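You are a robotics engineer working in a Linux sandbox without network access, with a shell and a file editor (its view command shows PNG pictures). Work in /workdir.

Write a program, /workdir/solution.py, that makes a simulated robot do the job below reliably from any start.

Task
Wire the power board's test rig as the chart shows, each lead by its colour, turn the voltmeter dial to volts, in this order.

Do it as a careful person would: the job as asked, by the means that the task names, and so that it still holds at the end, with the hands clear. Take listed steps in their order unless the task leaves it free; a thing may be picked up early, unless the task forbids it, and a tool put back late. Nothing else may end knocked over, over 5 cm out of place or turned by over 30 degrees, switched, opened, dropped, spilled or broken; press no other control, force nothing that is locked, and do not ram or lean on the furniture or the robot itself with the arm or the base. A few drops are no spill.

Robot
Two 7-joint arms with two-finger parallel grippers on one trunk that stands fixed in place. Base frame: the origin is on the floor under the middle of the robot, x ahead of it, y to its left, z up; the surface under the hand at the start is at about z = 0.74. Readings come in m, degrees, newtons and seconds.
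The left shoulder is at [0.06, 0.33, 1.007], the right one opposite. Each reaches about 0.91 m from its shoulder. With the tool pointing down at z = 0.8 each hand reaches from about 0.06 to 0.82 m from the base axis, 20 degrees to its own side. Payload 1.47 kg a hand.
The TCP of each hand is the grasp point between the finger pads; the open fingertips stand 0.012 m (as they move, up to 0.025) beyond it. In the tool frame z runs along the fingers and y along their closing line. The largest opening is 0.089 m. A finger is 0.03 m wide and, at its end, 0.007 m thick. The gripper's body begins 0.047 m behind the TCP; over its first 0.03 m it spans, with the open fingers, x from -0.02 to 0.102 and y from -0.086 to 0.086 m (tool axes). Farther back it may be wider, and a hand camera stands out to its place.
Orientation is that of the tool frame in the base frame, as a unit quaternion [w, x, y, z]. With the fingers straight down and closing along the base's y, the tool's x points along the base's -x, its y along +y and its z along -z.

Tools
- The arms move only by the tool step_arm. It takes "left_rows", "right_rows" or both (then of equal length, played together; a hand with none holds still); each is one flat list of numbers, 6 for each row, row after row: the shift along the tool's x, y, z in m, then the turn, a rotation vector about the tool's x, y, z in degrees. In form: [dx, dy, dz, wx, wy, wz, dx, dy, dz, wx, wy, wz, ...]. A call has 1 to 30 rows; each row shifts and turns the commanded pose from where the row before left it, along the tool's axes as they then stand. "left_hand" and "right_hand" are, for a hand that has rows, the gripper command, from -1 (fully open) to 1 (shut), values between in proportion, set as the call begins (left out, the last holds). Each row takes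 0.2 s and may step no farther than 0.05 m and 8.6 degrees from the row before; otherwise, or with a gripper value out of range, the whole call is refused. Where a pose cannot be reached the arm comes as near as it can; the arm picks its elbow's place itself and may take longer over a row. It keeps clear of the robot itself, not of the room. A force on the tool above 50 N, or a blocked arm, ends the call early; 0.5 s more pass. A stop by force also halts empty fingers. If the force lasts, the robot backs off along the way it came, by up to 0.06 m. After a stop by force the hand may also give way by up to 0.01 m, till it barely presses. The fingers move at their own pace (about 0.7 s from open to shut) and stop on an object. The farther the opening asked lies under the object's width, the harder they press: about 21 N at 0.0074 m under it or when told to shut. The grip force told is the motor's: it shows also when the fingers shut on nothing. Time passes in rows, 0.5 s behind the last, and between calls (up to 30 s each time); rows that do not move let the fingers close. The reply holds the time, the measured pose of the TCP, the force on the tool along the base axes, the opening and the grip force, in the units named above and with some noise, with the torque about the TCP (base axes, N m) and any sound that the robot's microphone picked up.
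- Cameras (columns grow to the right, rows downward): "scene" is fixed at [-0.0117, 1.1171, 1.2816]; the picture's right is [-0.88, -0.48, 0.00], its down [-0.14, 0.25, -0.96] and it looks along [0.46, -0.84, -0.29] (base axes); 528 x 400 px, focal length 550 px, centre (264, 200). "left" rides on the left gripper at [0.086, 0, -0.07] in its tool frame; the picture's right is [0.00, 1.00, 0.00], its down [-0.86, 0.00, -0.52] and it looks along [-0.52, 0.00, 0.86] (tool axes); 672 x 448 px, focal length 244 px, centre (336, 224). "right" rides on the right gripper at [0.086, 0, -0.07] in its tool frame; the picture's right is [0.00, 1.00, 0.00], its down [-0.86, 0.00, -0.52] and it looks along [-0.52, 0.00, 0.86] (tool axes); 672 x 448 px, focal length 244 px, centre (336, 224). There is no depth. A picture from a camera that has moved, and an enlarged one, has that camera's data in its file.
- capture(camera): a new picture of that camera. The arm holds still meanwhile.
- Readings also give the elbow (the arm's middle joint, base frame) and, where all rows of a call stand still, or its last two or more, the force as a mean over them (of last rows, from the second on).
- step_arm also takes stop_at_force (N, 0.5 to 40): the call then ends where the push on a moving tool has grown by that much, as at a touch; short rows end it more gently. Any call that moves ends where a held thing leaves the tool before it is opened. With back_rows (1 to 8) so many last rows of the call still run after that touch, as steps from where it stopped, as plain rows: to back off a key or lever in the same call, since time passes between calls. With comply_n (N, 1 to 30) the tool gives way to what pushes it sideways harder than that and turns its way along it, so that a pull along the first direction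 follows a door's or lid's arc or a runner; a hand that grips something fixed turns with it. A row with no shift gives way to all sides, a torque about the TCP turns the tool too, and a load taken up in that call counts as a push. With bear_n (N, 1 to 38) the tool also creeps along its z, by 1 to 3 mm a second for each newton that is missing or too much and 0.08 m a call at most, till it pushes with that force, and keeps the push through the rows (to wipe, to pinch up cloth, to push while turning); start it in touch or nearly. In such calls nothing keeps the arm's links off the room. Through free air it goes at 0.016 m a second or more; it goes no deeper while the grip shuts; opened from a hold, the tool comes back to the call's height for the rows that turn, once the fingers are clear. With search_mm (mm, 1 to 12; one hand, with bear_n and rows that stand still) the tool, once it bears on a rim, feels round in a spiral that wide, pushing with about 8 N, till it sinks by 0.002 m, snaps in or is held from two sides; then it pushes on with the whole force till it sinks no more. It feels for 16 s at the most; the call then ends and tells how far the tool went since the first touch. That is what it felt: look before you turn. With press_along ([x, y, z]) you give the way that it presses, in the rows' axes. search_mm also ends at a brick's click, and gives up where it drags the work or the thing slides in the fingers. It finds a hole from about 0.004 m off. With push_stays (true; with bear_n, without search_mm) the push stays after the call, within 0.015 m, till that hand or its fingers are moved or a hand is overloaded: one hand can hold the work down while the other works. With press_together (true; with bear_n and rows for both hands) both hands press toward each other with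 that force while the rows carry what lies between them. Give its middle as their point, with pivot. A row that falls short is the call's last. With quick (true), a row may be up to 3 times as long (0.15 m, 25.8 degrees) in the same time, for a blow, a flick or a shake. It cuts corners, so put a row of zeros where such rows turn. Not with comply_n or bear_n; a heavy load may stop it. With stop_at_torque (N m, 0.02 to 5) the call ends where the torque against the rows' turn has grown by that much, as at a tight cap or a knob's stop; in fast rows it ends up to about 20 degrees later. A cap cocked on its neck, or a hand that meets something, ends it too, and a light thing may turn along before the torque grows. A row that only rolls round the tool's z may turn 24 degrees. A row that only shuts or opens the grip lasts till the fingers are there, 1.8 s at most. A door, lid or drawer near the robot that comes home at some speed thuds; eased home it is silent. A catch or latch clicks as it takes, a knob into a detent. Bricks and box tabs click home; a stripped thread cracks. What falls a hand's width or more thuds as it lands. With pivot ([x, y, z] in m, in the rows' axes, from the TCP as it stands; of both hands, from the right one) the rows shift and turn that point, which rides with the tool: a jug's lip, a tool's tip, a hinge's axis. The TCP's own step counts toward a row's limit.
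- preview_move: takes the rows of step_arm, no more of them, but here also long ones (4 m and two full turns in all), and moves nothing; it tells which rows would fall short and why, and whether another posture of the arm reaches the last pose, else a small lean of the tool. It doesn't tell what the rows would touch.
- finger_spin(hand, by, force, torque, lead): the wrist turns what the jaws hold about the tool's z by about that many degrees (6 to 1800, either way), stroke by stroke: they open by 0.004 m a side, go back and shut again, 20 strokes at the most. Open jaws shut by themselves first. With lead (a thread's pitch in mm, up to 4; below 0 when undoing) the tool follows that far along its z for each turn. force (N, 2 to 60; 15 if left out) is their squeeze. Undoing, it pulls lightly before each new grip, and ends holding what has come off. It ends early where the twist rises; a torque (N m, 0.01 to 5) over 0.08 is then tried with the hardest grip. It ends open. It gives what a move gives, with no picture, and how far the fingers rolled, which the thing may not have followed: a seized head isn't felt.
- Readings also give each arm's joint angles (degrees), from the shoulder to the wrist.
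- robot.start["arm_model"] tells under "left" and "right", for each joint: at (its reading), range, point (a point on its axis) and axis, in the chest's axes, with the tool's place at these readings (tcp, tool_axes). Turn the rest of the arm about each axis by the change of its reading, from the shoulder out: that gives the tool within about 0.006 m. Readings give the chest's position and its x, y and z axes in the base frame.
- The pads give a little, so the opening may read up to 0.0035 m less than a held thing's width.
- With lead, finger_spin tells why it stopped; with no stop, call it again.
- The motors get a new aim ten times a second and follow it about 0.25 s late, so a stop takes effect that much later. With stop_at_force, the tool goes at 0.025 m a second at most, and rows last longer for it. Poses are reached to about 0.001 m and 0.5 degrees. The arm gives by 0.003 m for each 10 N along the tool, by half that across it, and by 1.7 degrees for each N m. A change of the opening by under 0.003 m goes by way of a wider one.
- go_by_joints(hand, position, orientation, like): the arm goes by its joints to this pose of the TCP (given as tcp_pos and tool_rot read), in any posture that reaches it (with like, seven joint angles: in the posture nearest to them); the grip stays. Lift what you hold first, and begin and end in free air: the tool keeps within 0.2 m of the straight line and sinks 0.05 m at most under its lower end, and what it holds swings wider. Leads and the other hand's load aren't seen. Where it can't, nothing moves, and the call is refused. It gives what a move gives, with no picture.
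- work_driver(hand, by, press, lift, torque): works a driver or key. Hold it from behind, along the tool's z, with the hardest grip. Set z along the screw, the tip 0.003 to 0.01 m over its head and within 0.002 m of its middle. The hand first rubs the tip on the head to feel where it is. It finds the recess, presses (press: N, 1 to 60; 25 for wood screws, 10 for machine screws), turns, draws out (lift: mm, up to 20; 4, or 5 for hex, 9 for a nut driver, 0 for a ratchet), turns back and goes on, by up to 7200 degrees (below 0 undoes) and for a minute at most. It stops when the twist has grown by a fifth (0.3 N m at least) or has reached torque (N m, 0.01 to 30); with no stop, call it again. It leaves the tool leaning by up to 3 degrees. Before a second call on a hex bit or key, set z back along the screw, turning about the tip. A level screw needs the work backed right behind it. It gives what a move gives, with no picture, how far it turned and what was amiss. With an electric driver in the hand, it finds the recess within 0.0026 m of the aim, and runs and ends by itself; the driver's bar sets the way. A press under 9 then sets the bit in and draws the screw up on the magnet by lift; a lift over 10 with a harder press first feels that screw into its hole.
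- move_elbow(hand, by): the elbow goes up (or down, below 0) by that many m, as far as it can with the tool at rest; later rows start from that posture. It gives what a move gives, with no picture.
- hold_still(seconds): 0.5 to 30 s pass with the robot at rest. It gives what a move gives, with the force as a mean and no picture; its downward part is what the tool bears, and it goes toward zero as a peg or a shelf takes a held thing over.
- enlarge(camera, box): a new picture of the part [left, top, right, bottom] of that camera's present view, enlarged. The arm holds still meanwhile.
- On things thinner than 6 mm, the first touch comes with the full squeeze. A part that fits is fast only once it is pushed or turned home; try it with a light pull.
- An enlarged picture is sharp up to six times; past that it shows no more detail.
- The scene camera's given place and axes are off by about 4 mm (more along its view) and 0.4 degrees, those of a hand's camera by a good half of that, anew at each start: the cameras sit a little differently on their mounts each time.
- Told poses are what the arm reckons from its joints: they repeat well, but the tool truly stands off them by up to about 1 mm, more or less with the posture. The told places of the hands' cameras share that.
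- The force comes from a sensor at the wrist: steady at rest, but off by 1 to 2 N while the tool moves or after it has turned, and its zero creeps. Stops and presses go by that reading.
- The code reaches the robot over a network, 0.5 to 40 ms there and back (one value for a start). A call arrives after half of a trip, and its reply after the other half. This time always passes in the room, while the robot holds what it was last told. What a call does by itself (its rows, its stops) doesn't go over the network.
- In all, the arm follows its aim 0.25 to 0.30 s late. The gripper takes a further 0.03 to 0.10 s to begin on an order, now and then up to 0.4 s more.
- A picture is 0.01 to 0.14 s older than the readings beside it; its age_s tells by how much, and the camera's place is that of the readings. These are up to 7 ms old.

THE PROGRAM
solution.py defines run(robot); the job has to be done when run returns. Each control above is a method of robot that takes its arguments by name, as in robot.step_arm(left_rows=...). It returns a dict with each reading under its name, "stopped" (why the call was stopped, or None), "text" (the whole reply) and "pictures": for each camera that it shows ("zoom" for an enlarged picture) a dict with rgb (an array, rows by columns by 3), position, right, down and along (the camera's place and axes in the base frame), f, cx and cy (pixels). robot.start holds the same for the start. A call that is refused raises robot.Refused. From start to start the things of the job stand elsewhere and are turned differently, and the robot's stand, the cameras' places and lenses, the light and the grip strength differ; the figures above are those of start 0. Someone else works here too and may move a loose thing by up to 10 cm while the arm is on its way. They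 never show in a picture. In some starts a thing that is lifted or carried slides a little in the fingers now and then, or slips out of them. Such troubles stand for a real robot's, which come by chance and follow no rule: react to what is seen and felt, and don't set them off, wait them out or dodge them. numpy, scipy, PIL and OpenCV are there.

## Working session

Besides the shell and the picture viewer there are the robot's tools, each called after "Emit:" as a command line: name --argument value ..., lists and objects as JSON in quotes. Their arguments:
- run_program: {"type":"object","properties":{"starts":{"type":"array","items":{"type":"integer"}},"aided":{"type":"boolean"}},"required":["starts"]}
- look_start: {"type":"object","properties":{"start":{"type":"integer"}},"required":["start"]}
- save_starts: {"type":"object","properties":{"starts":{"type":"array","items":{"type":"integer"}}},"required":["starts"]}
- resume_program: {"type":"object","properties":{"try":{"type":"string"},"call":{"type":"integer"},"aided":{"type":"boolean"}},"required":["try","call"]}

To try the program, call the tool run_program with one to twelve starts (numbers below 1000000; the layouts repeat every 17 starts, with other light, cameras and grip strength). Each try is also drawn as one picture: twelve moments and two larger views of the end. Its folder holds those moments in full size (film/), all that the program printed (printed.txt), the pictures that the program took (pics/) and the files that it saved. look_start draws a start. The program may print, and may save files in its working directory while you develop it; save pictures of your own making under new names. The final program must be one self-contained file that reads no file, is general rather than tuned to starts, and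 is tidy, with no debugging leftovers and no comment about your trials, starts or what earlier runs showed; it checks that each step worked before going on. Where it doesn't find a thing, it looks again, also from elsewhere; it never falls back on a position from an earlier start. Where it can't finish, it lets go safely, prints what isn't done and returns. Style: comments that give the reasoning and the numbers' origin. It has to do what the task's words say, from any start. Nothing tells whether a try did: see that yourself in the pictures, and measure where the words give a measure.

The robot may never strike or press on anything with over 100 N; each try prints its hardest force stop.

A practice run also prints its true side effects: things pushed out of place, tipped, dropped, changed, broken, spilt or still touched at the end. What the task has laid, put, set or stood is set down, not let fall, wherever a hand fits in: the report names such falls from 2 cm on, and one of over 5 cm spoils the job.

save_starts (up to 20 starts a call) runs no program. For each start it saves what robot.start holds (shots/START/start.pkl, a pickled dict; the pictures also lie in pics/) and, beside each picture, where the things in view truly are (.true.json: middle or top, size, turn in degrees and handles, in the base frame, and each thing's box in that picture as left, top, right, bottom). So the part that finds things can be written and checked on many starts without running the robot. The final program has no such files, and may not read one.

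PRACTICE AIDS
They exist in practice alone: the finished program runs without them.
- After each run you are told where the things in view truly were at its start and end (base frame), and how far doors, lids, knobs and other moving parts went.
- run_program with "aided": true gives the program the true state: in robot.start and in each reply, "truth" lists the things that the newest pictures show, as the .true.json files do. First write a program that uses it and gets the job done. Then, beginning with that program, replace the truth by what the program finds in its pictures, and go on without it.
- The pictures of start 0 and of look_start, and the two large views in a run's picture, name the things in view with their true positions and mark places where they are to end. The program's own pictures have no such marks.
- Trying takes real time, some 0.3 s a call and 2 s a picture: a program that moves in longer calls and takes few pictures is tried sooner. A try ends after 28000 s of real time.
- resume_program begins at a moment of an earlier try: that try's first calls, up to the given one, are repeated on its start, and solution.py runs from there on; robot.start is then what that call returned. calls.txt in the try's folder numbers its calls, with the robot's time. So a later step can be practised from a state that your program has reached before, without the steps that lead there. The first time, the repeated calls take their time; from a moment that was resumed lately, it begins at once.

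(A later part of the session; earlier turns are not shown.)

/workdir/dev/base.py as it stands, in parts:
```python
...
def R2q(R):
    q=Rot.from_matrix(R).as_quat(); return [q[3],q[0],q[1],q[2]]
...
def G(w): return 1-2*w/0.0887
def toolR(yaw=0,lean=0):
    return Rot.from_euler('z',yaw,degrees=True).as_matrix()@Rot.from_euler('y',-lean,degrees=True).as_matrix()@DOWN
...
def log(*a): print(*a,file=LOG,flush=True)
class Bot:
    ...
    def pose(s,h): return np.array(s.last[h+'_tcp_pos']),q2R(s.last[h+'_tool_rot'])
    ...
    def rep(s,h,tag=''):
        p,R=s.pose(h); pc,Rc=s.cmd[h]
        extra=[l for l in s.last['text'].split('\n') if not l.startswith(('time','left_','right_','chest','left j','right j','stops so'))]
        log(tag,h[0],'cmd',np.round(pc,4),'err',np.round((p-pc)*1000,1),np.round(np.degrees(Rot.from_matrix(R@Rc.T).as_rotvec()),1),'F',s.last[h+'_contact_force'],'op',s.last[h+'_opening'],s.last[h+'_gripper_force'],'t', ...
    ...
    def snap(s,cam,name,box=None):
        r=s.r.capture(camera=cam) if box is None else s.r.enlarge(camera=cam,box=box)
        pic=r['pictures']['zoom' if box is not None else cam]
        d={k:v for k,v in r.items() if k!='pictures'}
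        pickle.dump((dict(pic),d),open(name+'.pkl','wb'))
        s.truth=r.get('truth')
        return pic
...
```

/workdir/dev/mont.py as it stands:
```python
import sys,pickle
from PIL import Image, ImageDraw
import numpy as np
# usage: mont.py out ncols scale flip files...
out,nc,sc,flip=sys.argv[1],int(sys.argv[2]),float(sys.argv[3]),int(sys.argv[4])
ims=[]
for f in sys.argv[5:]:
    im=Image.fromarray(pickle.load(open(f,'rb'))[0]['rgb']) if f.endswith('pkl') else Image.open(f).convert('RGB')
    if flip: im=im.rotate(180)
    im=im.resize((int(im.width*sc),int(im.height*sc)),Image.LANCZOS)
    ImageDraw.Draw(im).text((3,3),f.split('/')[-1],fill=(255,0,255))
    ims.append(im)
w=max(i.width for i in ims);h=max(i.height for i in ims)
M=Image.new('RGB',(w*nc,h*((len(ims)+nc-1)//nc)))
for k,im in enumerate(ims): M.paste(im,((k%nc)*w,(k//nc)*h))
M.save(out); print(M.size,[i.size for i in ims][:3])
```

View /tmp/a.png

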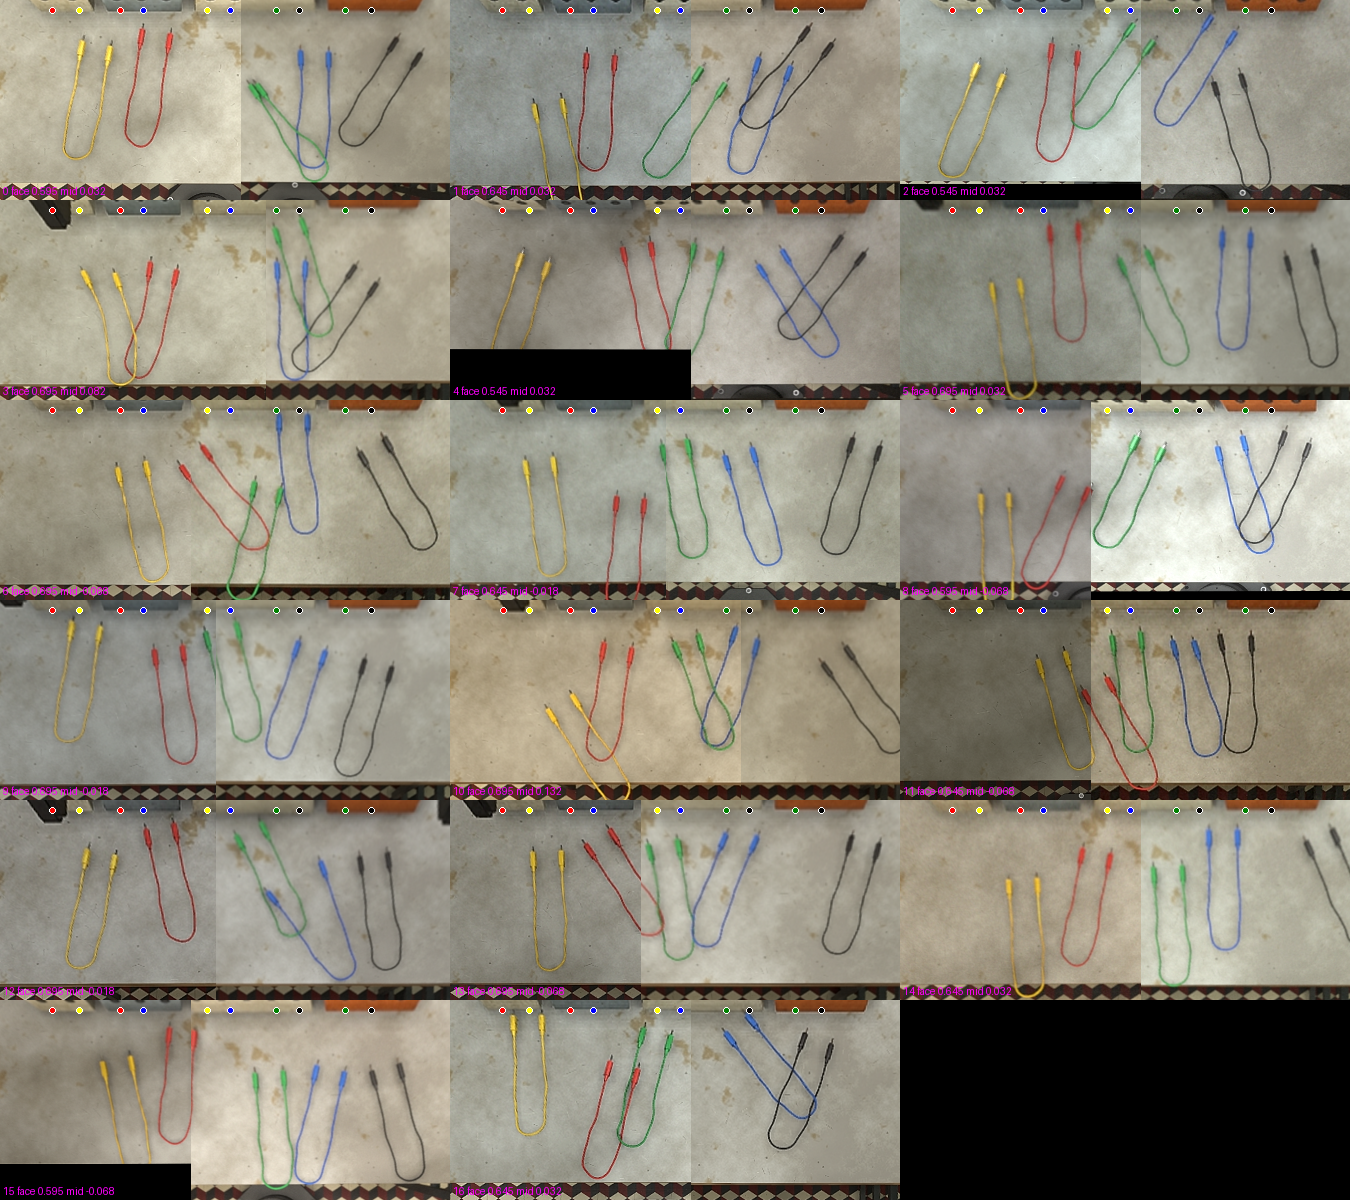

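```bash
cd /workdir && cat dev/base.py > solution.py && cat >> solution.py <<'E'
def run(robot):
    b=Bot(robot)
    log({h:[(j['at'],j['range']) for j in robot.start['arm_model'][h]['joints']] if 'joints' in robot.start['arm_model'][h] else robot.start['arm_model'][h] for h in ('left','right')})
    T=robot.start['truth']
    dial=[t for t in T if 'dial' in t['name']][0]['centre']
    face=dial[0]-0.04; mid=dial[1]+0.317
    for h,s,like in (('left',1,[52.1,-17.6,-14.0,105.0,-4.2,92.1,-141.5]),('right',-1,[52.1,-17.6,-14.0,105.0,-4.2,92.1,-141.5])):
        p=[face-0.165,mid+s*0.2,1.13]
        b.last=robot.go_by_joints(hand=h,position=p,orientation=R2q(toolR()),like=like); b.cmd[h]=(np.array(p),toolR()); b.rep(h,'gbj'); log(b.last[h+'_joint angles'],b.last[h+'_elbow'])
    for h in('left','right'):
        b.snap(h,'S'+h[0]); b.snap(h,'Sz'+h[0],[168,0,504,224]); b.snap(h,'Sw'+h[0],[136,0,536,224])
    if robot.start['left_tcp_pos'][0]!=0.374: return
    h='left'
    def plug(c,k):
        t=sorted([t for t in T if t['name']==c+' test plug'],key=lambda t:-t['centre'][1])[k]
        return np.array(t['centre']),t['yaw']-90
    b.move('right',[0.33,-0.05,0.93],Rot.from_euler('z',55,degrees=True).as_matrix()@toolR(0,35))
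    n=0
    for c,k,back,lean,press,move in (('red',0,0.075,0,3,[-0.06,0.03]),('red',1,0.045,0,3,[-0.06,-0.03]),('yellow',0,0.06,5,3,[-0.05,0.05]),('yellow',1,0.035,0,0,[-0.04,0.0])):
        p,yaw=plug(c,k); d=np.array([np.cos(np.radians(yaw)),np.sin(np.radians(yaw)),0])
        q=p-back*d; R=toolR(yaw,lean)
        b.move(h,[q[0],q[1],0.80],R,grip=G(0.020),still=2)
        b.move(h,[q[0],q[1],0.772]); b.move(h,[q[0],q[1],0.760],step=0.001,stop_at_force=3)
        if not press: b.move(h,b.pose(h)[0]+[0,0,0.001])
        b.move(h,grip=1); b.move(h,b.pose(h)[0]+[0,0,0.025],stop_at_force=8)
        b.snap('right',f'g{n}',[168,60,504,284]); b.snap(h,f'i{n}',[252,200,420,312])
        b.move(h,b.cmd[h][0]+[*move,0],stop_at_force=8); b.snap('right',f'm{n}',[168,60,504,284])
        b.move(h,b.cmd[h][0]+[0,0,-0.023],stop_at_force=4); b.move(h,grip=G(0.016)); b.move(h,b.cmd[h][0]+[0,0,0.04],stop_at_force=8); b.move(h,b.cmd[h][0]+[0,0,0.06]); b.snap(h,f'e{n}',[168,20,504,244])
        n+=1
E
```

```text
(no output)
```

Emit:
run_program --starts '[0,8]' --aided true

```text
start 0: the program ran to its end; ended at 75 s after 66 calls; force stops 0; side effects: none; picture: runs/008_start0/film.png
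truly, at the start (base frame, m): red test lead middle [0.413, 0.193, 0.743]; red test plug middle [0.544, 0.2, 0.746], turned 81.0 degrees; red test plug middle [0.535, 0.145, 0.746], turned 81.0 degrees; yellow test lead middle [0.39, 0.316, 0.743]; yellow test plug middle [0.52, 0.319, 0.746], turned 79.0 degrees; yellow test plug middle [0.509, 0.264, 0.746], turned 79.0 degrees; blue test lead middle [0.37, -0.143, 0.743]; blue test plug middle [0.499, -0.117, 0.746], turned 93.0 degrees; blue test plug middle [0.496, -0.173, 0.746], turned 90.0 degrees; green test lead middle [0.331, -0.107, 0.744]; green test plug middle [0.432, -0.024, 0.746], turned 124.0 degrees; green test plug middle [0.434, -0.038, 0.746], turned 128.0 degrees; black test lead middle [0.404, -0.258, 0.743]; black test plug middle [0.527, -0.302, 0.746], turned 58.0 degrees; black test plug middle [0.498, -0.35, 0.746], turned 58.0 degrees; voltmeter dial middle [0.635, -0.285, 0.848], turned to 0.0 degrees (shut 0.0, open 120.0)
truly, at the end (base frame, m): red test lead middle [0.355, 0.18, 0.743]; red test plug middle [0.489, 0.231, 0.746], turned 93.0 degrees; red test plug middle [0.472, 0.114, 0.746], turned 81.0 degrees; yellow test lead middle [0.345, 0.322, 0.743]; yellow test plug middle [0.473, 0.37, 0.746], turned 89.0 degrees; yellow test plug middle [0.469, 0.265, 0.746], turned 80.0 degrees; blue test lead middle [0.37, -0.143, 0.743]; blue test plug middle [0.499, -0.117, 0.746], turned 93.0 degrees; blue test plug middle [0.496, -0.173, 0.746], turned 90.0 degrees; green test lead middle [0.331, -0.107, 0.744]; green test plug middle [0.432, -0.024, 0.746], turned 124.0 degrees; green test plug middle [0.434, -0.038, 0.746], turned 128.0 degrees; black test lead middle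 [0.404, -0.258, 0.743]; black test plug middle [0.527, -0.302, 0.746], turned 58.0 degrees; black test plug middle [0.498, -0.35, 0.746], turned 58.0 degrees; voltmeter dial middle [0.635, -0.285, 0.848], turned to 0.0 degrees (shut 0.0, open 120.0)
truly, parts that move: voltmeter dial turns from 0 (shut) to 120 (open) degrees: 0 at the start, 0 to 0 on the way, 0 at the end

start 8: the program ran to its end; ended at 8 s after 8 calls; force stops 0; side effects: none; picture: runs/008_start8/film.png
truly, at the start (base frame, m): red test lead middle [0.321, 0.085, 0.743]; red test plug middle [0.449, 0.061, 0.746], turned 67.0 degrees; red test plug middle [0.427, 0.009, 0.746], turned 67.0 degrees; yellow test lead middle [0.285, 0.187, 0.742]; yellow test plug middle [0.412, 0.219, 0.746], turned 92.0 degrees; yellow test plug middle [0.414, 0.163, 0.746], turned 92.0 degrees; blue test lead middle [0.398, -0.315, 0.743]; blue test plug middle [0.51, -0.254, 0.746], turned 103.0 degrees; blue test plug middle [0.531, -0.305, 0.746], turned 105.0 degrees; green test lead middle [0.405, -0.058, 0.743]; green test plug middle [0.532, -0.087, 0.746], turned 65.0 degrees; green test plug middle [0.508, -0.138, 0.746], turned 65.0 degrees; black test lead middle [0.414, -0.355, 0.745]; black test plug middle [0.542, -0.383, 0.746], turned 71.0 degrees; black test plug middle [0.518, -0.431, 0.746], turned 70.0 degrees; voltmeter dial middle [0.635, -0.385, 0.848], turned to 0.0 degrees (shut 0.0, open 120.0)
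truly, at the end (base frame, m): red test lead middle [0.321, 0.085, 0.743]; red test plug middle [0.449, 0.061, 0.746], turned 67.0 degrees; red test plug middle [0.427, 0.009, 0.746], turned 67.0 degrees; yellow test lead middle [0.285, 0.187, 0.742]; yellow test plug middle [0.412, 0.219, 0.746], turned 92.0 degrees; yellow test plug middle [0.414, 0.163, 0.746], turned 92.0 degrees; blue test lead middle [0.398, -0.315, 0.743]; blue test plug middle [0.51, -0.254, 0.746], turned 103.0 degrees; blue test plug middle [0.531, -0.305, 0.746], turned 105.0 degrees; green test lead middle [0.405, -0.058, 0.743]; green test plug middle [0.532, -0.087, 0.746], turned 65.0 degrees; green test plug middle [0.508, -0.138, 0.746], turned 65.0 degrees; black test lead middle [0.414, -0.355, 0.745]; black test plug middle [0.542, -0.383, 0.746], turned 71.0 degrees; black test plug middle [0.518, -0.431, 0.746], turned 70.0 degrees; voltmeter dial middle [0.635, -0.385, 0.848], turned to 0.0 degrees (shut 0.0, open 120.0)
truly, parts that move: voltmeter dial turns from 0 (shut) to 120 (open) degrees: 0 at the start, 0 to 0 on the way, 0 at the end
```

```bash
cd /workdir && cut -c1-330 runs/008_start8/log.txt; cat dev/short.sed; sed -f dev/short.sed runs/008_start0/log.txt | cut -c1-170 | awk 'NR>1 && NR<32'; R=runs/008_start0; python dev/mont.py /tmp/a.png 4 0.55 1 $R/g0.pkl $R/i0.pkl $R/m0.pkl $R/e0.pkl $R/g1.pkl $R/i1.pkl $R/m1.pkl $R/e1.pkl $R/g2.pkl $R/i2.pkl $R/m2.pkl $R/e2.pkl $R/g3.pkl $R/i3.pkl $R/m3.pkl $R/e3.pkl $R/Szl.pkl $R/Szr.pkl $R/Swl.pkl $R/Swr.pkl
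```

```text
{'left': {'at': [38.97, 0.64, 6.38, 87.39, -0.07, 92.05, -134.63], 'range': [[-175.0, 175.0], [-116.0, 118.0], [-175.0, 175.0], [-3.0, 181.0], [-175.0, 175.0], [-95.0, 178.0], [-175.0, 175.0]], 'point': [[0.06, 0.33, 0.0], [0.06, 0.33, 0.0], [0.0625, 0.3279, 0.293], [0.0994, 0.2906, 0.2924], [0.3382, 0.0491, 0.3817], [0.3382, 0.
gbj l cmd [0.43  0.132 1.13 ] err [ 0.2  0.4 -0.5] [-0.1  0.1  0.2] F [-0.2, 0.0, 0.3] op 0.0888 0.0 t 1.5 
[51.4, -10.9, -20.4, 101.0, -3.6, 89.2, -148.4] [0.07, 0.3469, 1.3039]
gbj r cmd [ 0.43  -0.268  1.13 ] err [ 0.1 -0.1  0.2] [ 0.  -0.1 -0.2] F [-0.1, -0.1, 0.2] op 0.0888 0.1 t 8.3 
[48.3, -22.4, -29.7, 108.8, -10.9, 90.8, -159.5] [0.0331, -0.3991, 1.2948]
s/the force on the tool//; s/the commanded pose is now the measured one/CM/; s/changed by as much as was asked.*got/TOUCH/; s/(left hand): //; s/(right hand): //; s/(the readings are from after the stop)//
gbj l cmd [0.43  0.232 1.13 ] err [ 0.3 -0.5 -0.2] [0. 0. 0.] F [-0.1, -0.2, 0.2] op 0.0887 0.1 t 1.9 
[49.2, -19.8, -27.0, 107.5, -8.9, 90.2, -156.5] [0.042, 0.387, 1.2991]
gbj r cmd [ 0.43  -0.168  1.13 ] err [ 0.3 -0.1 -0.2] [ 0.   0.  -0.1] F [-0.2, -0.1, 0.0] op 0.0887 0.1 t 3.1 
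[50.6, -14.4, -22.6, 103.9, -5.5, 89.5, -151.2] [0.059, -0.363, 1.3028]
mv r cmd [ 0.33 -0.05  0.93] err [-0.5  0.  -0.2] [-0.1 -0.  -0.1] F [-1.0, 0.3, -0.1] op 0.0887 0.0 t 5.6 
mv l cmd [0.4699 0.2117 0.8   ] err [-0.1 -1.   0. ] [ 0.   0.  -0.1] F [-0.4, 0.0, 0.2] op 0.0201 0.0 t 8.4 
mv l cmd [0.4699 0.2117 0.772 ] err [ 0.1  0.6 -0.2] [ 0.   0.  -0.2] F [-0.2, 0.1, -0.2] op 0.0201 0.0 t 9.9 
mv l cmd [0.4699 0.2117 0.76  ] err [0.4 0.7 5.1] [ 0.   0.  -0.2] F [0.0, -0.3, 0.3] op 0.0201 0.0 t 12.3 ["stopped in row 9  TOUCH"]
mv l cmd [0.4703 0.2124 0.7651] err [-0.1  0.  -0.1] [0. 0. 0.] F [0.1, 0.1, 0.1] op 0.0031 21.1 t 13.2 
mv l cmd [0.4702 0.2124 0.79  ] err [-0.4 -0.2 -0.8] [0.  0.1 0. ] F [0.1, -0.2, -0.2] op 0.0031 20.5 t 15.5 
mv l cmd [0.4102 0.2424 0.79  ] err [-1.1 -1.4 -0.8] [0.  0.  0.1] F [0.2, 0.0, 0.0] op 0.0031 20.4 t 18.8 
mv l cmd [0.4102 0.2424 0.767 ] err [-0.3 -1.3 -0.5] [0. 0. 0.] F [-0.2, -0.2, 0.1] op 0.0031 21.4 t 20.3 
mv l cmd [0.4102 0.2424 0.767 ] err [-0.4 -1.3 -0.6] [0. 0. 0.] F [-0.3, -0.2, 0.1] op 0.0163 0.0 t 21.2 
mv l cmd [0.4102 0.2424 0.807 ] err [-0.6 -1.1 -0.4] [0.  0.  0.1] F [0.0, 0.1, 0.1] op 0.0163 0.0 t 23.4 
mv l cmd [0.4102 0.2424 0.867 ] err [-0.8 -1.1 -0.9] [-0.  -0.1  0.1] F [0.2, 0.0, -0.1] op 0.0163 0.0 t 24.3 
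mv l cmd [0.4906 0.152  0.8   ] err [-0.2 -0.8 -0.5] [ 0.   0.  -0.1] F [-0.1, 0.3, 0.1] op 0.0204 0.1 t 26.1 
mv l cmd [0.4906 0.152  0.772 ] err [ 0.  -1.1 -0.1] [-0.  -0.1 -0.1] F [0.3, 0.1, -0.1] op 0.0204 0.1 t 26.8 
mv l cmd [0.4906 0.152  0.76  ] err [-0.2 -1.1  5.3] [ 0.   0.  -0.1] F [-0.1, 0.0, 0.5] op 0.0204 0.1 t 29.2 ["stopped in row 10  TOUCH"]
mv l cmd [0.4904 0.1509 0.7653] err [ 0.   0.1 -0.1] [0.  0.  0.2] F [-0.3, -0.4, -0.1] op 0.0031 21.1 t 30.2 
mv l cmd [0.4904 0.151  0.7902] err [-0.6  0.  -0.1] [0.  0.  0.2] F [-0.2, 0.2, -0.2] op 0.0031 21.0 t 31.7 
mv l cmd [0.4304 0.121  0.7902] err [-0.2  0.6 -0.3] [0.  0.  0.2] F [0.0, 0.3, 0.1] op 0.0031 20.9 t 35.0 
mv l cmd [0.4304 0.121  0.7672] err [ 0.2  0.  -0.2] [0.  0.  0.2] F [0.0, -0.1, 0.2] op 0.0031 21.3 t 36.5 
mv l cmd [0.4304 0.121  0.7672] err [ 0.2  0.  -0.1] [0.  0.  0.2] F [0.1, 0.0, 0.3] op 0.016 0.2 t 37.6 
mv l cmd [0.4304 0.121  0.8072] err [-0.3  0.2 -0.3] [0.  0.  0.2] F [0.1, 0.0, -0.2] op 0.016 0.1 t 39.7 
mv l cmd [0.4304 0.121  0.8672] err [-0.6  0.3  0.1] [-0.  -0.1  0.2] F [-0.1, 0.2, -0.1] op 0.016 0.1 t 40.7 
mv l cmd [0.4611 0.3304 0.8   ] err [-1.6  0.1 -0.3] [ 0.1 -0.1  0.3] F [0.1, 0.4, 0.0] op 0.0201 0.1 t 44.7 
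mv l cmd [0.4611 0.3304 0.772 ] err [-0.8  0.3 -0.1] [0.1 0.  0.3] F [0.0, 0.1, -0.3] op 0.0201 0.1 t 45.4 
mv l cmd [0.4611 0.3304 0.76  ] err [-0.8  0.3  6.3] [0.1 0.  0.3] F [0.1, 0.1, -0.1] op 0.0201 0.1 t 47.6 ["stopped in row 8  TOUCH"]
mv l cmd [0.4603 0.3307 0.7663] err [0. 0. 0.] [0. 0. 0.] F [0.1, -0.2, -0.1] op 0.0037 20.8 t 48.5 
mv l cmd [0.4603 0.3307 0.7913] err [-0.4  0.1  0. ] [ 0.  -0.  -0.1] F [-0.1, -0.1, -0.3] op 0.0031 20.5 t 50.0 
(1476, 1230) [(369, 246), (369, 246), (369, 246)]
```

View /tmp/a.png

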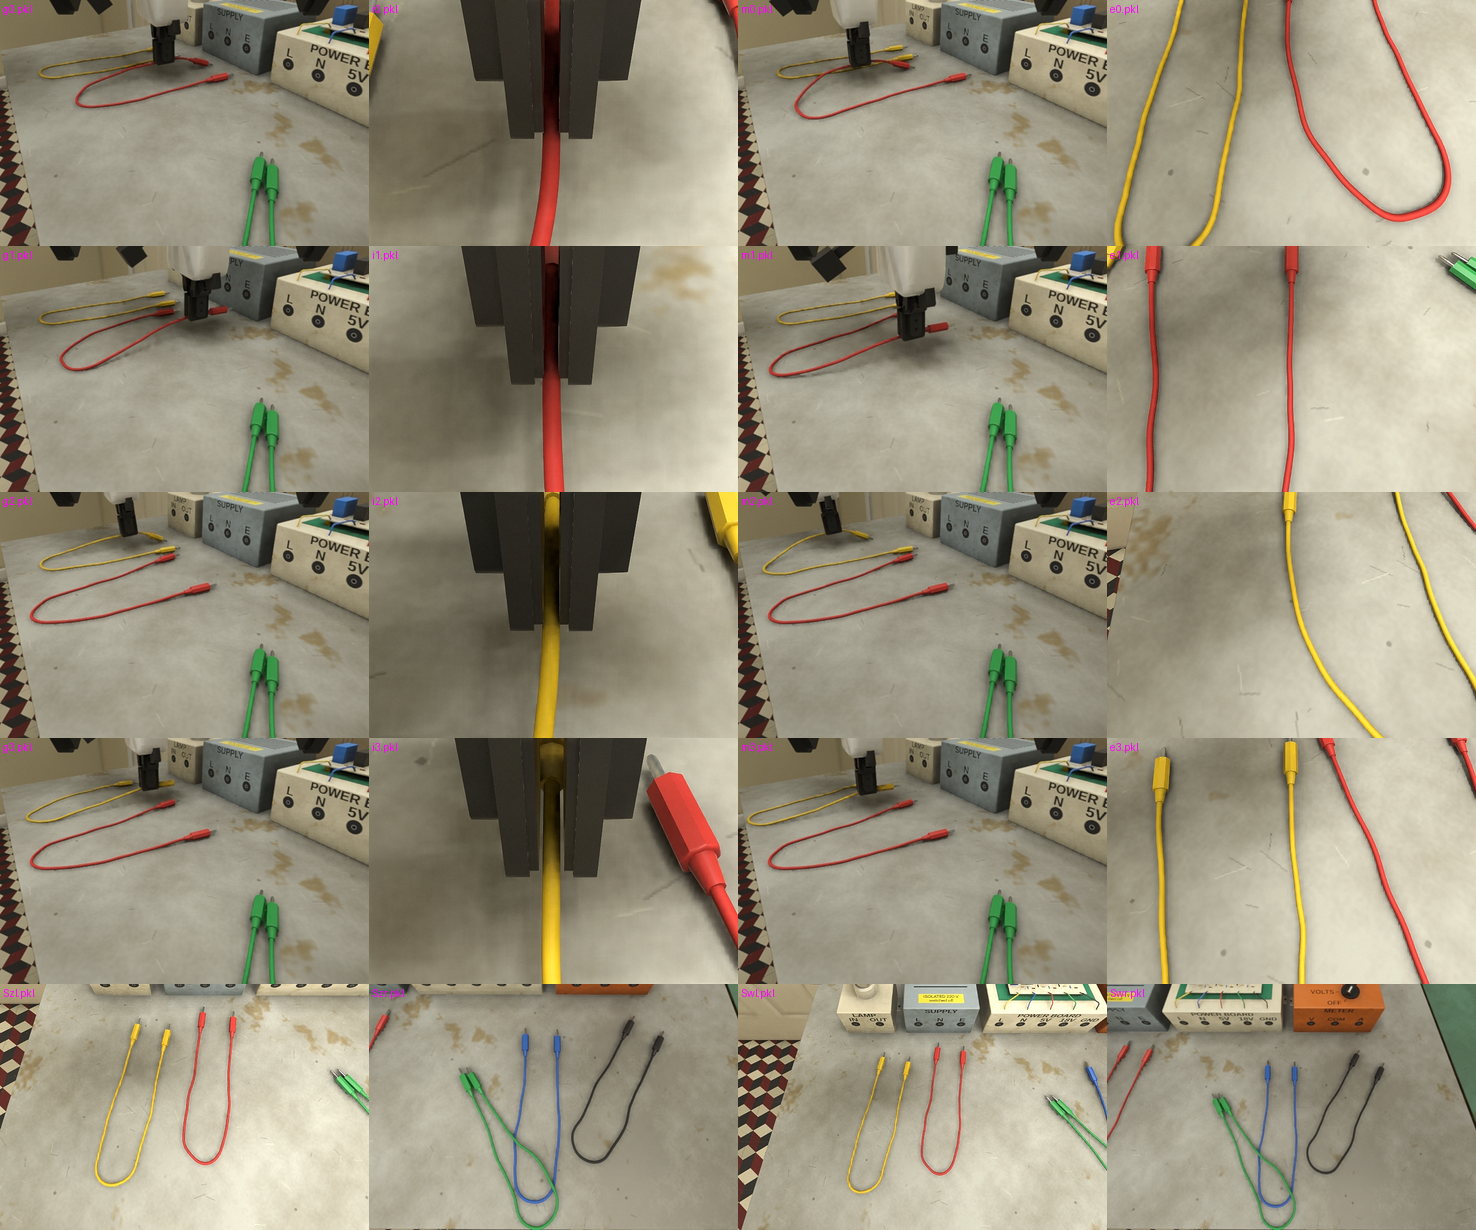

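```bash
mkdir -p /workdir/src && cd /workdir && cat > src/10_geometry.py <<'E'
import itertools
from collections import Counter
from dataclasses import dataclass
from functools import lru_cache

import cv2
import numpy as np
from scipy import ndimage, optimize
from scipy.spatial import cKDTree
from scipy.spatial.transform import Rotation

HANDS = ("left", "right")
SIDE = {"left": 1, "right": -1}
X, Y, Z = np.eye(3)


class Trouble(Exception):
    """A step that the job depends on can't be done."""


# ---------------------------------------------------------------- geometry

def turn(axis, degrees):
    return Rotation.from_rotvec(np.radians(degrees) * axis).as_matrix()


def tool_axes(yaw=0.0, lean=0.0):
    """Fingers down with the camera behind them, tips leaning ahead by lean, all turned by yaw."""
    return turn(Z, yaw) @ turn(Y, -lean) @ np.diag([-1.0, 1.0, -1.0])


def heading(yaw):
    return np.stack([np.cos(np.radians(yaw)), np.sin(np.radians(yaw))], -1)


def yaw_of(vector):
    return np.degrees(np.arctan2(vector[..., 1], vector[..., 0]))


def wrap(degrees):
    return (degrees + 180.0) % 360.0 - 180.0


def unit(vector):
    return vector / (np.linalg.norm(vector, axis=-1, keepdims=True) + 1e-12)


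def local(points, origin, yaw):
    """Table points as (along, across) of a line through origin."""
    c, s = heading(yaw)
    return (points - origin) @ np.array([[c, -s], [s, c]])


@dataclass
class View:
    """A picture with its pinhole camera; the rows of axes are its right, down and along."""
    rgb: np.ndarray
    position: np.ndarray
    axes: np.ndarray
    lens: np.ndarray

    @classmethod
    def of(cls, picture):
        # The told centre counts from the picture's corner, array indices from a pixel's middle.
        f, cx, cy = picture["f"], picture["cx"] - 0.5, picture["cy"] - 0.5
        axes = Rotation.from_matrix([picture[k] for k in ("right", "down", "along")]).as_matrix()
        return cls(np.asarray(picture["rgb"]), np.array(picture["position"], float), axes,
                   np.array([[f, 0, cx], [0, f, cy], [0, 0, 1.0]]))

    def remounted(self, error):
        """With the mount's error put right: a shift (m) and a turn (rad) in the camera's axes."""
        axes = Rotation.from_rotvec(error[3:]).as_matrix().T @ self.axes
        return View(self.rgb, self.position + error[:3] @ self.axes, axes, self.lens)

    def project(self, points):
        seen = (np.asarray(points) - self.position) @ (self.lens @ self.axes).T
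        return seen[..., :2] / seen[..., 2:]

    def ray(self, pixel):
        return unit(np.linalg.solve(self.lens @ self.axes, [pixel[0], pixel[1], 1.0]))

    def flatten(self, origin, across, down, size):
        """The picture laid on a plane, with a mask of what it covers.

        origin is the first pixel's place, across and down are one pixel's steps."""
        warp = self.lens @ self.axes @ np.column_stack([across, down, origin - self.position])
        flat = cv2.warpPerspective(self.rgb.astype(np.float32), warp, size, borderMode=cv2.BORDER_REPLICATE,
                                   flags=cv2.INTER_CUBIC | cv2.WARP_INVERSE_MAP)
        seen = cv2.warpPerspective(np.ones(self.rgb.shape[:2], np.uint8), warp, size,
                                   flags=cv2.INTER_NEAREST | cv2.WARP_INVERSE_MAP)
        columns, rows = np.arange(size[0]), np.arange(size[1])[:, None]
        ahead = warp[2, 0] * columns + warp[2, 1] * rows + warp[2, 2] > 0
        return np.maximum(flat, 0.0), (seen > 0) & ahead


def peaks(score, least, apart):
    """Local maxima as (column, row, score), refined by a parabola to a part of a pixel."""
    top = (score == cv2.dilate(score, np.ones((apart, apart), np.uint8))) & (score > least)
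    found = []
    for row, column in np.argwhere(top[1:-1, 1:-1]) + 1:
        lines = score[row, column - 1:column + 2], score[row - 1:row + 2, column]
        du, dv = ((a - c) / (2 * (a - 2 * b + c) - 1e-9) for a, b, c in lines)
        found.append((column + du, row + dv, score[row, column]))
    return found
E
cat > dev/t4.py <<'E'
import sys,pickle,time; sys.path.insert(0,'dev')
exec(open('src/10_geometry.py').read())
from PIL import Image
def load(f): return pickle.load(open(f,'rb'))
ims=[]
for s in [0,2,3,5,6,8,10,11,13,15]:
    R=f'runs/007_start{s}/'
    row=[]
    for h in 'lr':
        m=np.max([load(R+n+h+'.pkl')[0]['rgb'] for n in 'ABCK'],0)
        row.append(cv2.resize(m[235:448,150:522][::-1,::-1],None,fx=1,fy=1))
    ims.append(np.hstack(row))
Image.fromarray(np.vstack([np.hstack(ims[i:i+2]) for i in range(0,10,2)])).save('/tmp/a.png')
print([ (load(f'runs/007_start{s}/Al.pkl')[0]['f'],load(f'runs/007_start{s}/Ar.pkl')[0]['f'],load(f'runs/007_start{s}/Al.pkl')[0]['cx']) for s in [0,2,3,5,6,8,10]])
d=load('runs/007_start0/Bl.pkl')
print(d[0].keys(), d[1].keys()); print([t for t in d[1]['truth'] if 'lead' not in t['name'] and 'plug' not in t['name']])
for s in [0,2,3]:
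  p,r=load(f'runs/007_start{s}/Bl.pkl'); q=r['left_tool_rot']; Rm=Rotation.from_quat([*q[1:],q[0]]).as_matrix()
  print(p['position'],p['right'],np.round(Rm.T@(np.array(p['position'])-r['left_tcp_pos']),4),np.round(Rm.T@np.array(p['along']),4))
E
python dev/t4.py
```

```text
[(244.5, 244.5, 336.0), (244.5, 244.5, 336.0), (244.5, 244.5, 336.0), (244.5, 244.5, 336.0), (244.5, 244.5, 336.0), (244.5, 244.5, 336.0), (244.5, 244.5, 336.0)]
dict_keys(['position', 'right', 'down', 'along', 'f', 'cx', 'cy', 'age_s', 'rgb']) dict_keys(['stopped', 'text', 'taken', 'truth'])
[{'name': 'voltmeter dial', 'centre': [0.635, -0.285, 0.848], 'handles': [[0.635, -0.285, 0.852]], 'moves': 'turns', 'axis': [0.0, 0.0, -1.0], 'pivot': [0.635, -0.285, 0.84], 'now': 0.0, 'shut_open': [0.0, 120.0]}]Traceback (most recent call last):
  File "/workdir/dev/t4.py", line 18, in <module>
    p,r=load(f'runs/007_start{s}/Bl.pkl'); q=r['left_tool_rot']; Rm=Rotation.from_quat([*q[1:],q[0]]).as_matrix()
                                             ~^^^^^^^^^^^^^^^^^
KeyError: 'left_tool_rot'
```

View /tmp/a.png

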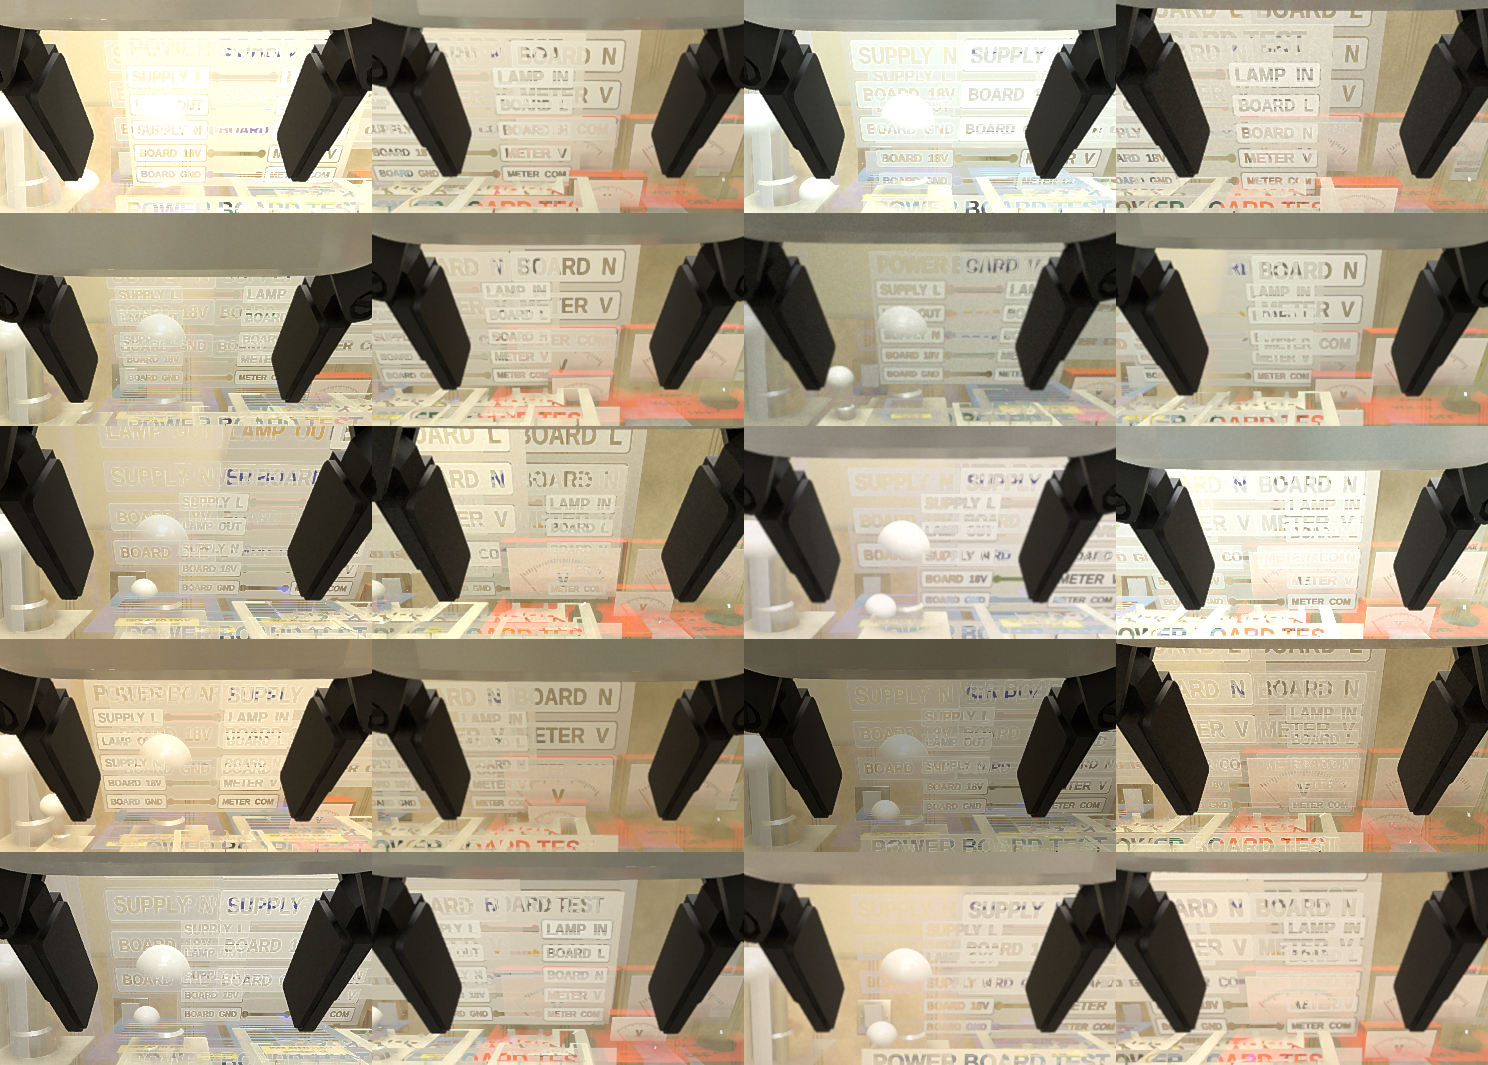

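```bash
cd /workdir && cat > dev/t5.py <<'E'
import sys,pickle,time; sys.path.insert(0,'dev')
exec(open('src/10_geometry.py').read())
from PIL import Image
def load(f): return pickle.load(open(f,'rb'))
for s in range(0,17,3):
  r=load(f'shots/{s}/start.pkl')
  for h in HANDS:
    p=r['pictures'][h]; q=r[h+'_tool_rot']; Rm=Rotation.from_quat([*q[1:],q[0]]).as_matrix()
    print(s,h,np.round(Rm.T@(np.array(p['position'])-r[h+'_tcp_pos']),4),np.round(Rm.T@np.array(p['along']),4),p['f'],r[h+'_opening'])
print(load('runs/007_start0/Blz.pkl')[0]['f'],{k:v for k,v in load('runs/007_start0/Blz.pkl')[0].items() if k!='rgb'})
m=np.max([load('runs/007_start0/'+n+'r.pkl')[0]['rgb'] for n in 'ABCK'],0)
m=(255*(m/255.)**0.5).astype(np.uint8)
Image.fromarray(cv2.resize(m[250:430,140:290],None,fx=6,fy=6,interpolation=cv2.INTER_CUBIC)).save('/tmp/a.png')
E
python dev/t5.py
```

```text
0 left [ 0.0863 -0.0002 -0.0705] [-5.165e-01 -4.000e-04  8.563e-01] 244.5 0.0887
0 right [ 0.0855  0.0006 -0.0701] [-5.158e-01 -4.000e-04  8.568e-01] 244.5 0.0887
3 left [ 0.0859  0.     -0.0703] [-5.166e-01  4.000e-04  8.562e-01] 244.5 0.0887
3 right [ 0.0852  0.0002 -0.0697] [-5.166e-01 -5.000e-04  8.563e-01] 244.5 0.0887
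6 left [ 0.0862 -0.0001 -0.0702] [-5.174e-01 -5.000e-04  8.557e-01] 244.5 0.0889
6 right [ 0.0855  0.0005 -0.0698] [-0.5173  0.0011  0.8559] 244.5 0.0889
9 left [ 0.0849  0.     -0.0704] [-0.5168 -0.0011  0.8561] 244.5 0.0888
9 right [ 0.0857 -0.0008 -0.0694] [-0.5176 -0.0025  0.8557] 244.5 0.0888
12 left [ 0.0858  0.0006 -0.0703] [-5.173e-01  1.000e-04  8.558e-01] 244.5 0.0888
12 right [ 0.0849 -0.0001 -0.0697] [-5.166e-01  5.000e-04  8.562e-01] 244.5 0.0888
15 left [ 0.0861  0.0002 -0.0701] [-5.181e-01 -5.000e-04  8.554e-01] 244.5 0.0888
15 right [ 0.0847  0.0005 -0.0695] [-5.167e-01  8.000e-04  8.561e-01] 244.5 0.0888
488.9 {'position': array([0.3646, 0.1615, 0.9481]), 'right': array([-0.0033,  1.    , -0.0035]), 'down': array([0.4836, 0.0047, 0.8754]), 'along': array([ 0.8754,  0.0013, -0.4836]), 'f': 488.9, 'cx': 336.0, 'cy': 376.0, 'age_s': 0.043}
```

View /tmp/a.png

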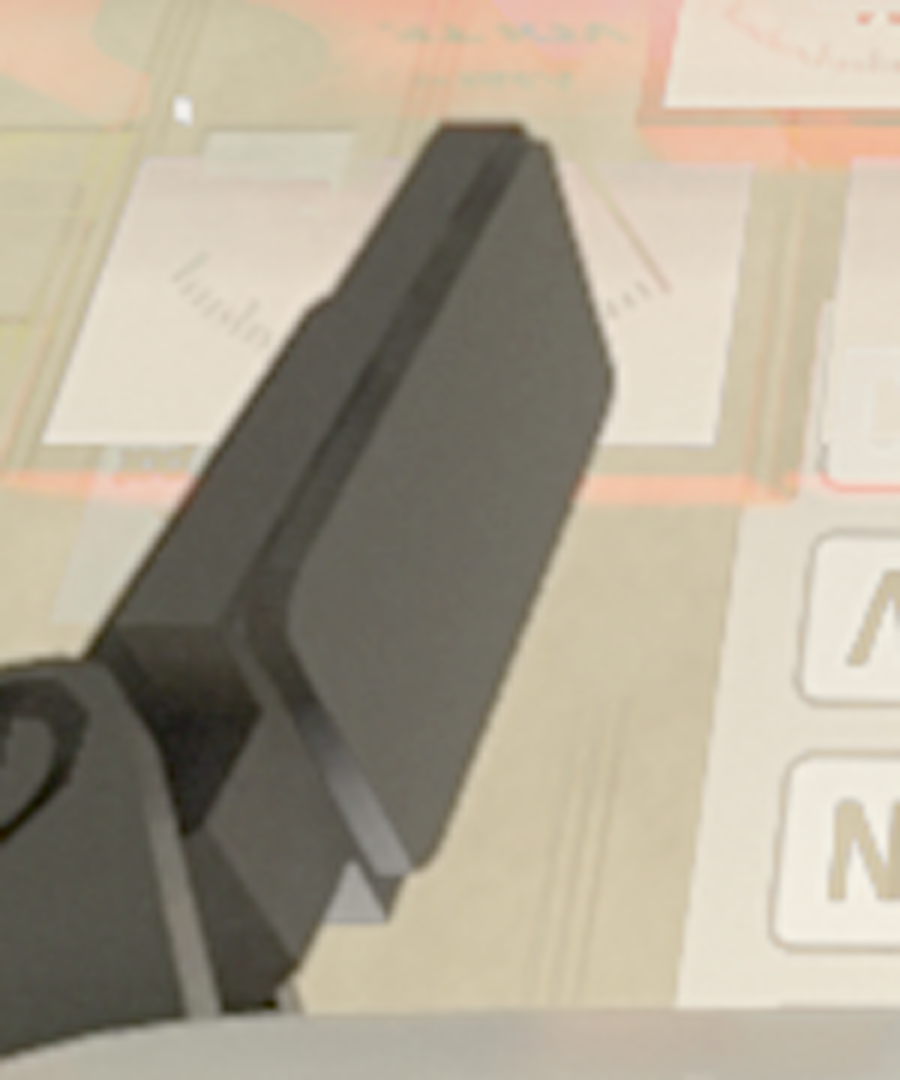

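```bash
cd /workdir && cat > dev/t6.py <<'E'
import sys,pickle,time,re; sys.path.insert(0,'dev')
exec(open('src/10_geometry.py').read())
def load(f): return pickle.load(open(f,'rb'))
for s in [3,6,15]:
  L=open(f'runs/007_start{s}/log.txt').read().split('\n')
  for hi,h in enumerate('lr'):
   r=load(f'shots/{s}/start.pkl'); H=HANDS[hi]
   p=r['pictures'][H]; q=r[H+'_tool_rot']; Rm=Rotation.from_quat([*q[1:],q[0]]).as_matrix()
   out=[np.round(1000*Rm.T@(np.array(p['position'])-r[H+'_tcp_pos']),1)]
   for k,(n,lean) in enumerate(zip('ABCKS',[30,30,30,55,0])):
    g=[np.array(x.split(),float) for x in re.findall(r'\[([-0-9. e]+)\]',L[2*k+hi])[:3]]
    pos=g[0]+g[1]/1000; Rm=Rotation.from_rotvec(np.radians(g[2])).as_matrix()@tool_axes(0,lean)
    p=load(f'runs/007_start{s}/{n}{h}.pkl')[0]; pz=load(f'runs/007_start{s}/{n}{h}z.pkl')[0] if n!='A' else p
    out.append(np.round(1000*Rm.T@(p['position']-pos),1)); out.append(np.round(1000*(pz['position']-p['position']),1))
   print(s,h,*out)
E
python dev/t6.py
```

```text
3 l [ 85.9   0.  -70.3] [ 85.8   0.4 -70.5] [0. 0. 0.] [ 86.    0.6 -70.4] [0. 0. 0.] [ 85.9   0.5 -70.6] [0. 0. 0.] [ 85.6   0.4 -70.5] [0. 0. 0.] [ 86.1   0.3 -70.3] [0.  0.  0.1]
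3 r [ 85.2   0.2 -69.7] [ 85.   -0.  -69.7] [0. 0. 0.] [ 85.5   0.2 -69.4] [0. 0. 0.] [ 85.8   0.2 -69.5] [0. 0. 0.] [ 85.4  -0.2 -69.4] [0. 0. 0.] [ 85.2   0.3 -70.2] [-0.1  0.1  0. ]
6 l [ 86.2  -0.1 -70.2] [ 85.9   0.1 -70.5] [0. 0. 0.] [ 86.1   0.1 -70.5] [0. 0. 0.] [ 86.    0.1 -70.7] [0.1 0.1 0. ] [ 86.1   0.1 -70.7] [ 0.   0.1 -0.1] [ 86.3   0.2 -70.7] [ 0.  -0.1  0. ]
6 r [ 85.5   0.5 -69.8] [ 85.6   0.6 -69.7] [0. 0. 0.] [ 85.9   0.5 -69.6] [-0.1  0.   0. ] [ 85.5   0.8 -69.3] [0.  0.1 0. ] [ 86.3   1.  -69.7] [ 0.  -0.1  0. ] [ 85.4   0.9 -69.6] [ 0.   0.  -0.1]
15 l [ 86.1   0.2 -70.1] [ 85.8   0.2 -70. ] [0. 0. 0.] [ 86.1   0.4 -70.5] [0. 0. 0.] [ 86.1   0.6 -70.5] [0. 0. 0.] [ 86.    0.3 -70.7] [0. 0. 0.] [ 86.2   0.4 -70.3] [0. 0. 0.]
15 r [ 84.7   0.5 -69.5] [ 85.3   0.4 -69.4] [0. 0. 0.] [ 85.5   0.7 -69.3] [0. 0. 0.] [ 85.1   0.5 -69.1] [0. 0. 0.] [ 86.    0.3 -69.1] [0. 0. 0.] [ 84.6   0.4 -69.9] [0. 0. 0.]
```

```bash
cd /workdir && cat > src/20_calibrate.py <<'E'


# ---------------------------------------------------------------- camera mounts

# Straight edges of the wide open +y finger that the hand's camera sees against the background,
# in the tool frame (the finger is 0.03 wide, opens to 0.0887 and ends 0.012 beyond the TCP):
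# its end, the pad's end, the pad's far side, and two stretches of its back.
FINGER_EDGES = np.array([
    [[0.015, 0.0520, 0.0120], [0.015, 0.0480, 0.0120]],
    [[0.011, 0.0443, 0.0105], [-0.011, 0.0443, 0.0105]],
    [[-0.014, 0.0443, 0.0070], [-0.014, 0.0443, -0.0300]],
    [[0.015, 0.0550, -0.0250], [0.015, 0.0550, -0.0110]],
    [[0.015, 0.0535, -0.0040], [0.015, 0.0535, 0.0100]]])


def finger_outline(view):
    """Pixels along the edges of both fingers, with the normals that point off the finger."""
    pixels, normals = [], []
    for side in (1, -1):
        for edge in FINGER_EDGES * [1, side, 1]:
            line = view.project(np.linspace(*edge, 10))
            du, dv = unit(line[-1] - line[0])
            pixels.append(line)
            normals.append(np.tile([side * -dv, side * du], (10, 1)))
    return np.vstack(pixels), np.vstack(normals)


def mount_error(views):
    """How a hand's camera sits off its told place, from views of its own fingers (tool frame).

    The fingers are black, so the brightest of several pictures shows them on a clean ground."""
    grey = np.max([v.rgb.max(2) for v in views], 0).astype(float)
    told = View(grey, np.mean([v.position for v in views], 0), views[0].axes, views[0].lens)

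    def brightness(pixels):
        return ndimage.map_coordinates(grey, [pixels[..., 1], pixels[..., 0]], order=1, mode="nearest")

    # A first shift: the one that puts dark inside the outline and bright outside it.
    pixels, normals = finger_outline(told)
    shifts = np.array(list(itertools.product(np.arange(-0.01, 0.0101, 0.001), repeat=3)))
    error, best = None, -np.inf
    for shift in np.column_stack([shifts, 0 * shifts])[np.linalg.norm(shifts, axis=1) < 0.0115]:
        pixels = finger_outline(told.remounted(shift))[0]
        contrast = np.log((brightness(pixels + 2 * normals) + 20) / (brightness(pixels - 2 * normals) + 20)).mean()
        if contrast > best:
            error, best = shift, contrast
    spread = np.array([0.004] * 3 + [np.radians(0.25)] * 3)
    for reach in (4.0, 2.5):
        pixels, normals = finger_outline(told.remounted(error))
        steps = np.linspace(-reach, reach, 33)
        profile = brightness(pixels[:, None] + steps[:, None] * normals[:, None])
        rise = np.maximum(np.diff(profile, axis=1), 0) ** 3 + 1e-9
        edges = pixels + normals * ((rise @ (steps[1:] + steps[:-1]) / 2) / rise.sum(1))[:, None]

        def misfit(p):
            # The last unknown is how far blur and gamma move every edge outward.
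            off = ((finger_outline(told.remounted(p[:6] * spread))[0] - edges) * normals).sum(1) + p[6]
            return np.r_[off / 0.4, p[:6]]

        fit = optimize.least_squares(misfit, np.r_[error / spread, 0], loss="soft_l1")
        error = fit.x[:6] * spread
    if np.median(np.abs(fit.fun)) > 1.0:
        raise Trouble("a hand's camera doesn't show its fingers clearly")
    return error
E
cat > dev/lib.py <<'E'
import sys,pickle,time,re,glob,json
from PIL import Image
def load(f): return pickle.load(open(f,'rb'))
for _f in sorted(glob.glob('/workdir/src/*.py')): exec(compile(open(_f).read(),_f,'exec'))
S7=[0,2,3,5,6,8,10,11,13,15]
def toolview(pic,h):
    a=np.array([[0,1,0],[-.8560,0,-.5170],[-.5170,0,.8560]])
    v=View.of(pic); return View(v.rgb,np.array([0.086,0.0003,-0.0704] if h=='l' else [0.0854,0.0004,-0.0696]),Rotation.from_matrix(a).as_matrix(),v.lens)
def cal7(s,h): return mount_error([toolview(load(f'runs/007_start{s}/{n}{h}.pkl')[0],h) for n in 'ABCK'])
def show(a,f='/tmp/a.png'): Image.fromarray(np.clip(a,0,255).astype(np.uint8)).save(f)
OFFS=np.array([.661,.609,.526,.480,.434,.352,.306,.260,.214,.168,.076,.024,-.028])
def dial_of(s): return np.array([t for t in json.load(open(f'/workdir/shots/{s%17}/pics/000_scene.true.json'))['things']+json.load(open(f'/workdir/shots/{s%17}/pics/000_right.true.json'))['things'] if 'dial' in t['name']][0]['centre'])
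E
cat > dev/t7.py <<'E'
exec(open('dev/lib.py').read())
v=toolview(load('runs/007_start0/Ar.pkl')[0],'r')
g=np.max([load('runs/007_start0/'+n+'r.pkl')[0]['rgb'] for n in 'ABCK'],0)
t=time.time()
try: e=cal7(0,'r')
except Trouble as x: print(x); e=np.zeros(6)
print(e,time.time()-t)
px,n=finger_outline(v.remounted(e))
m=cv2.resize((255*(g/255.)**0.5).astype(np.uint8)[250:430,140:530],None,fx=3.5,fy=3.5,interpolation=cv2.INTER_CUBIC)
for p,k in zip(px,n):
    a=((p-[140,250]+.5)*3.5-.5); cv2.circle(m,tuple(int(round(x)) for x in a),1,(255,0,0),-1); cv2.line(m,tuple(int(round(x)) for x in a),tuple(int(round(x)) for x in a+k*8),(0,0,255))
show(m)
E
python dev/t7.py
```

```text
[ 0.0007139  -0.00432989 -0.00259075 -0.02056846  0.0029668  -0.00521196] 3.85197377204895
```

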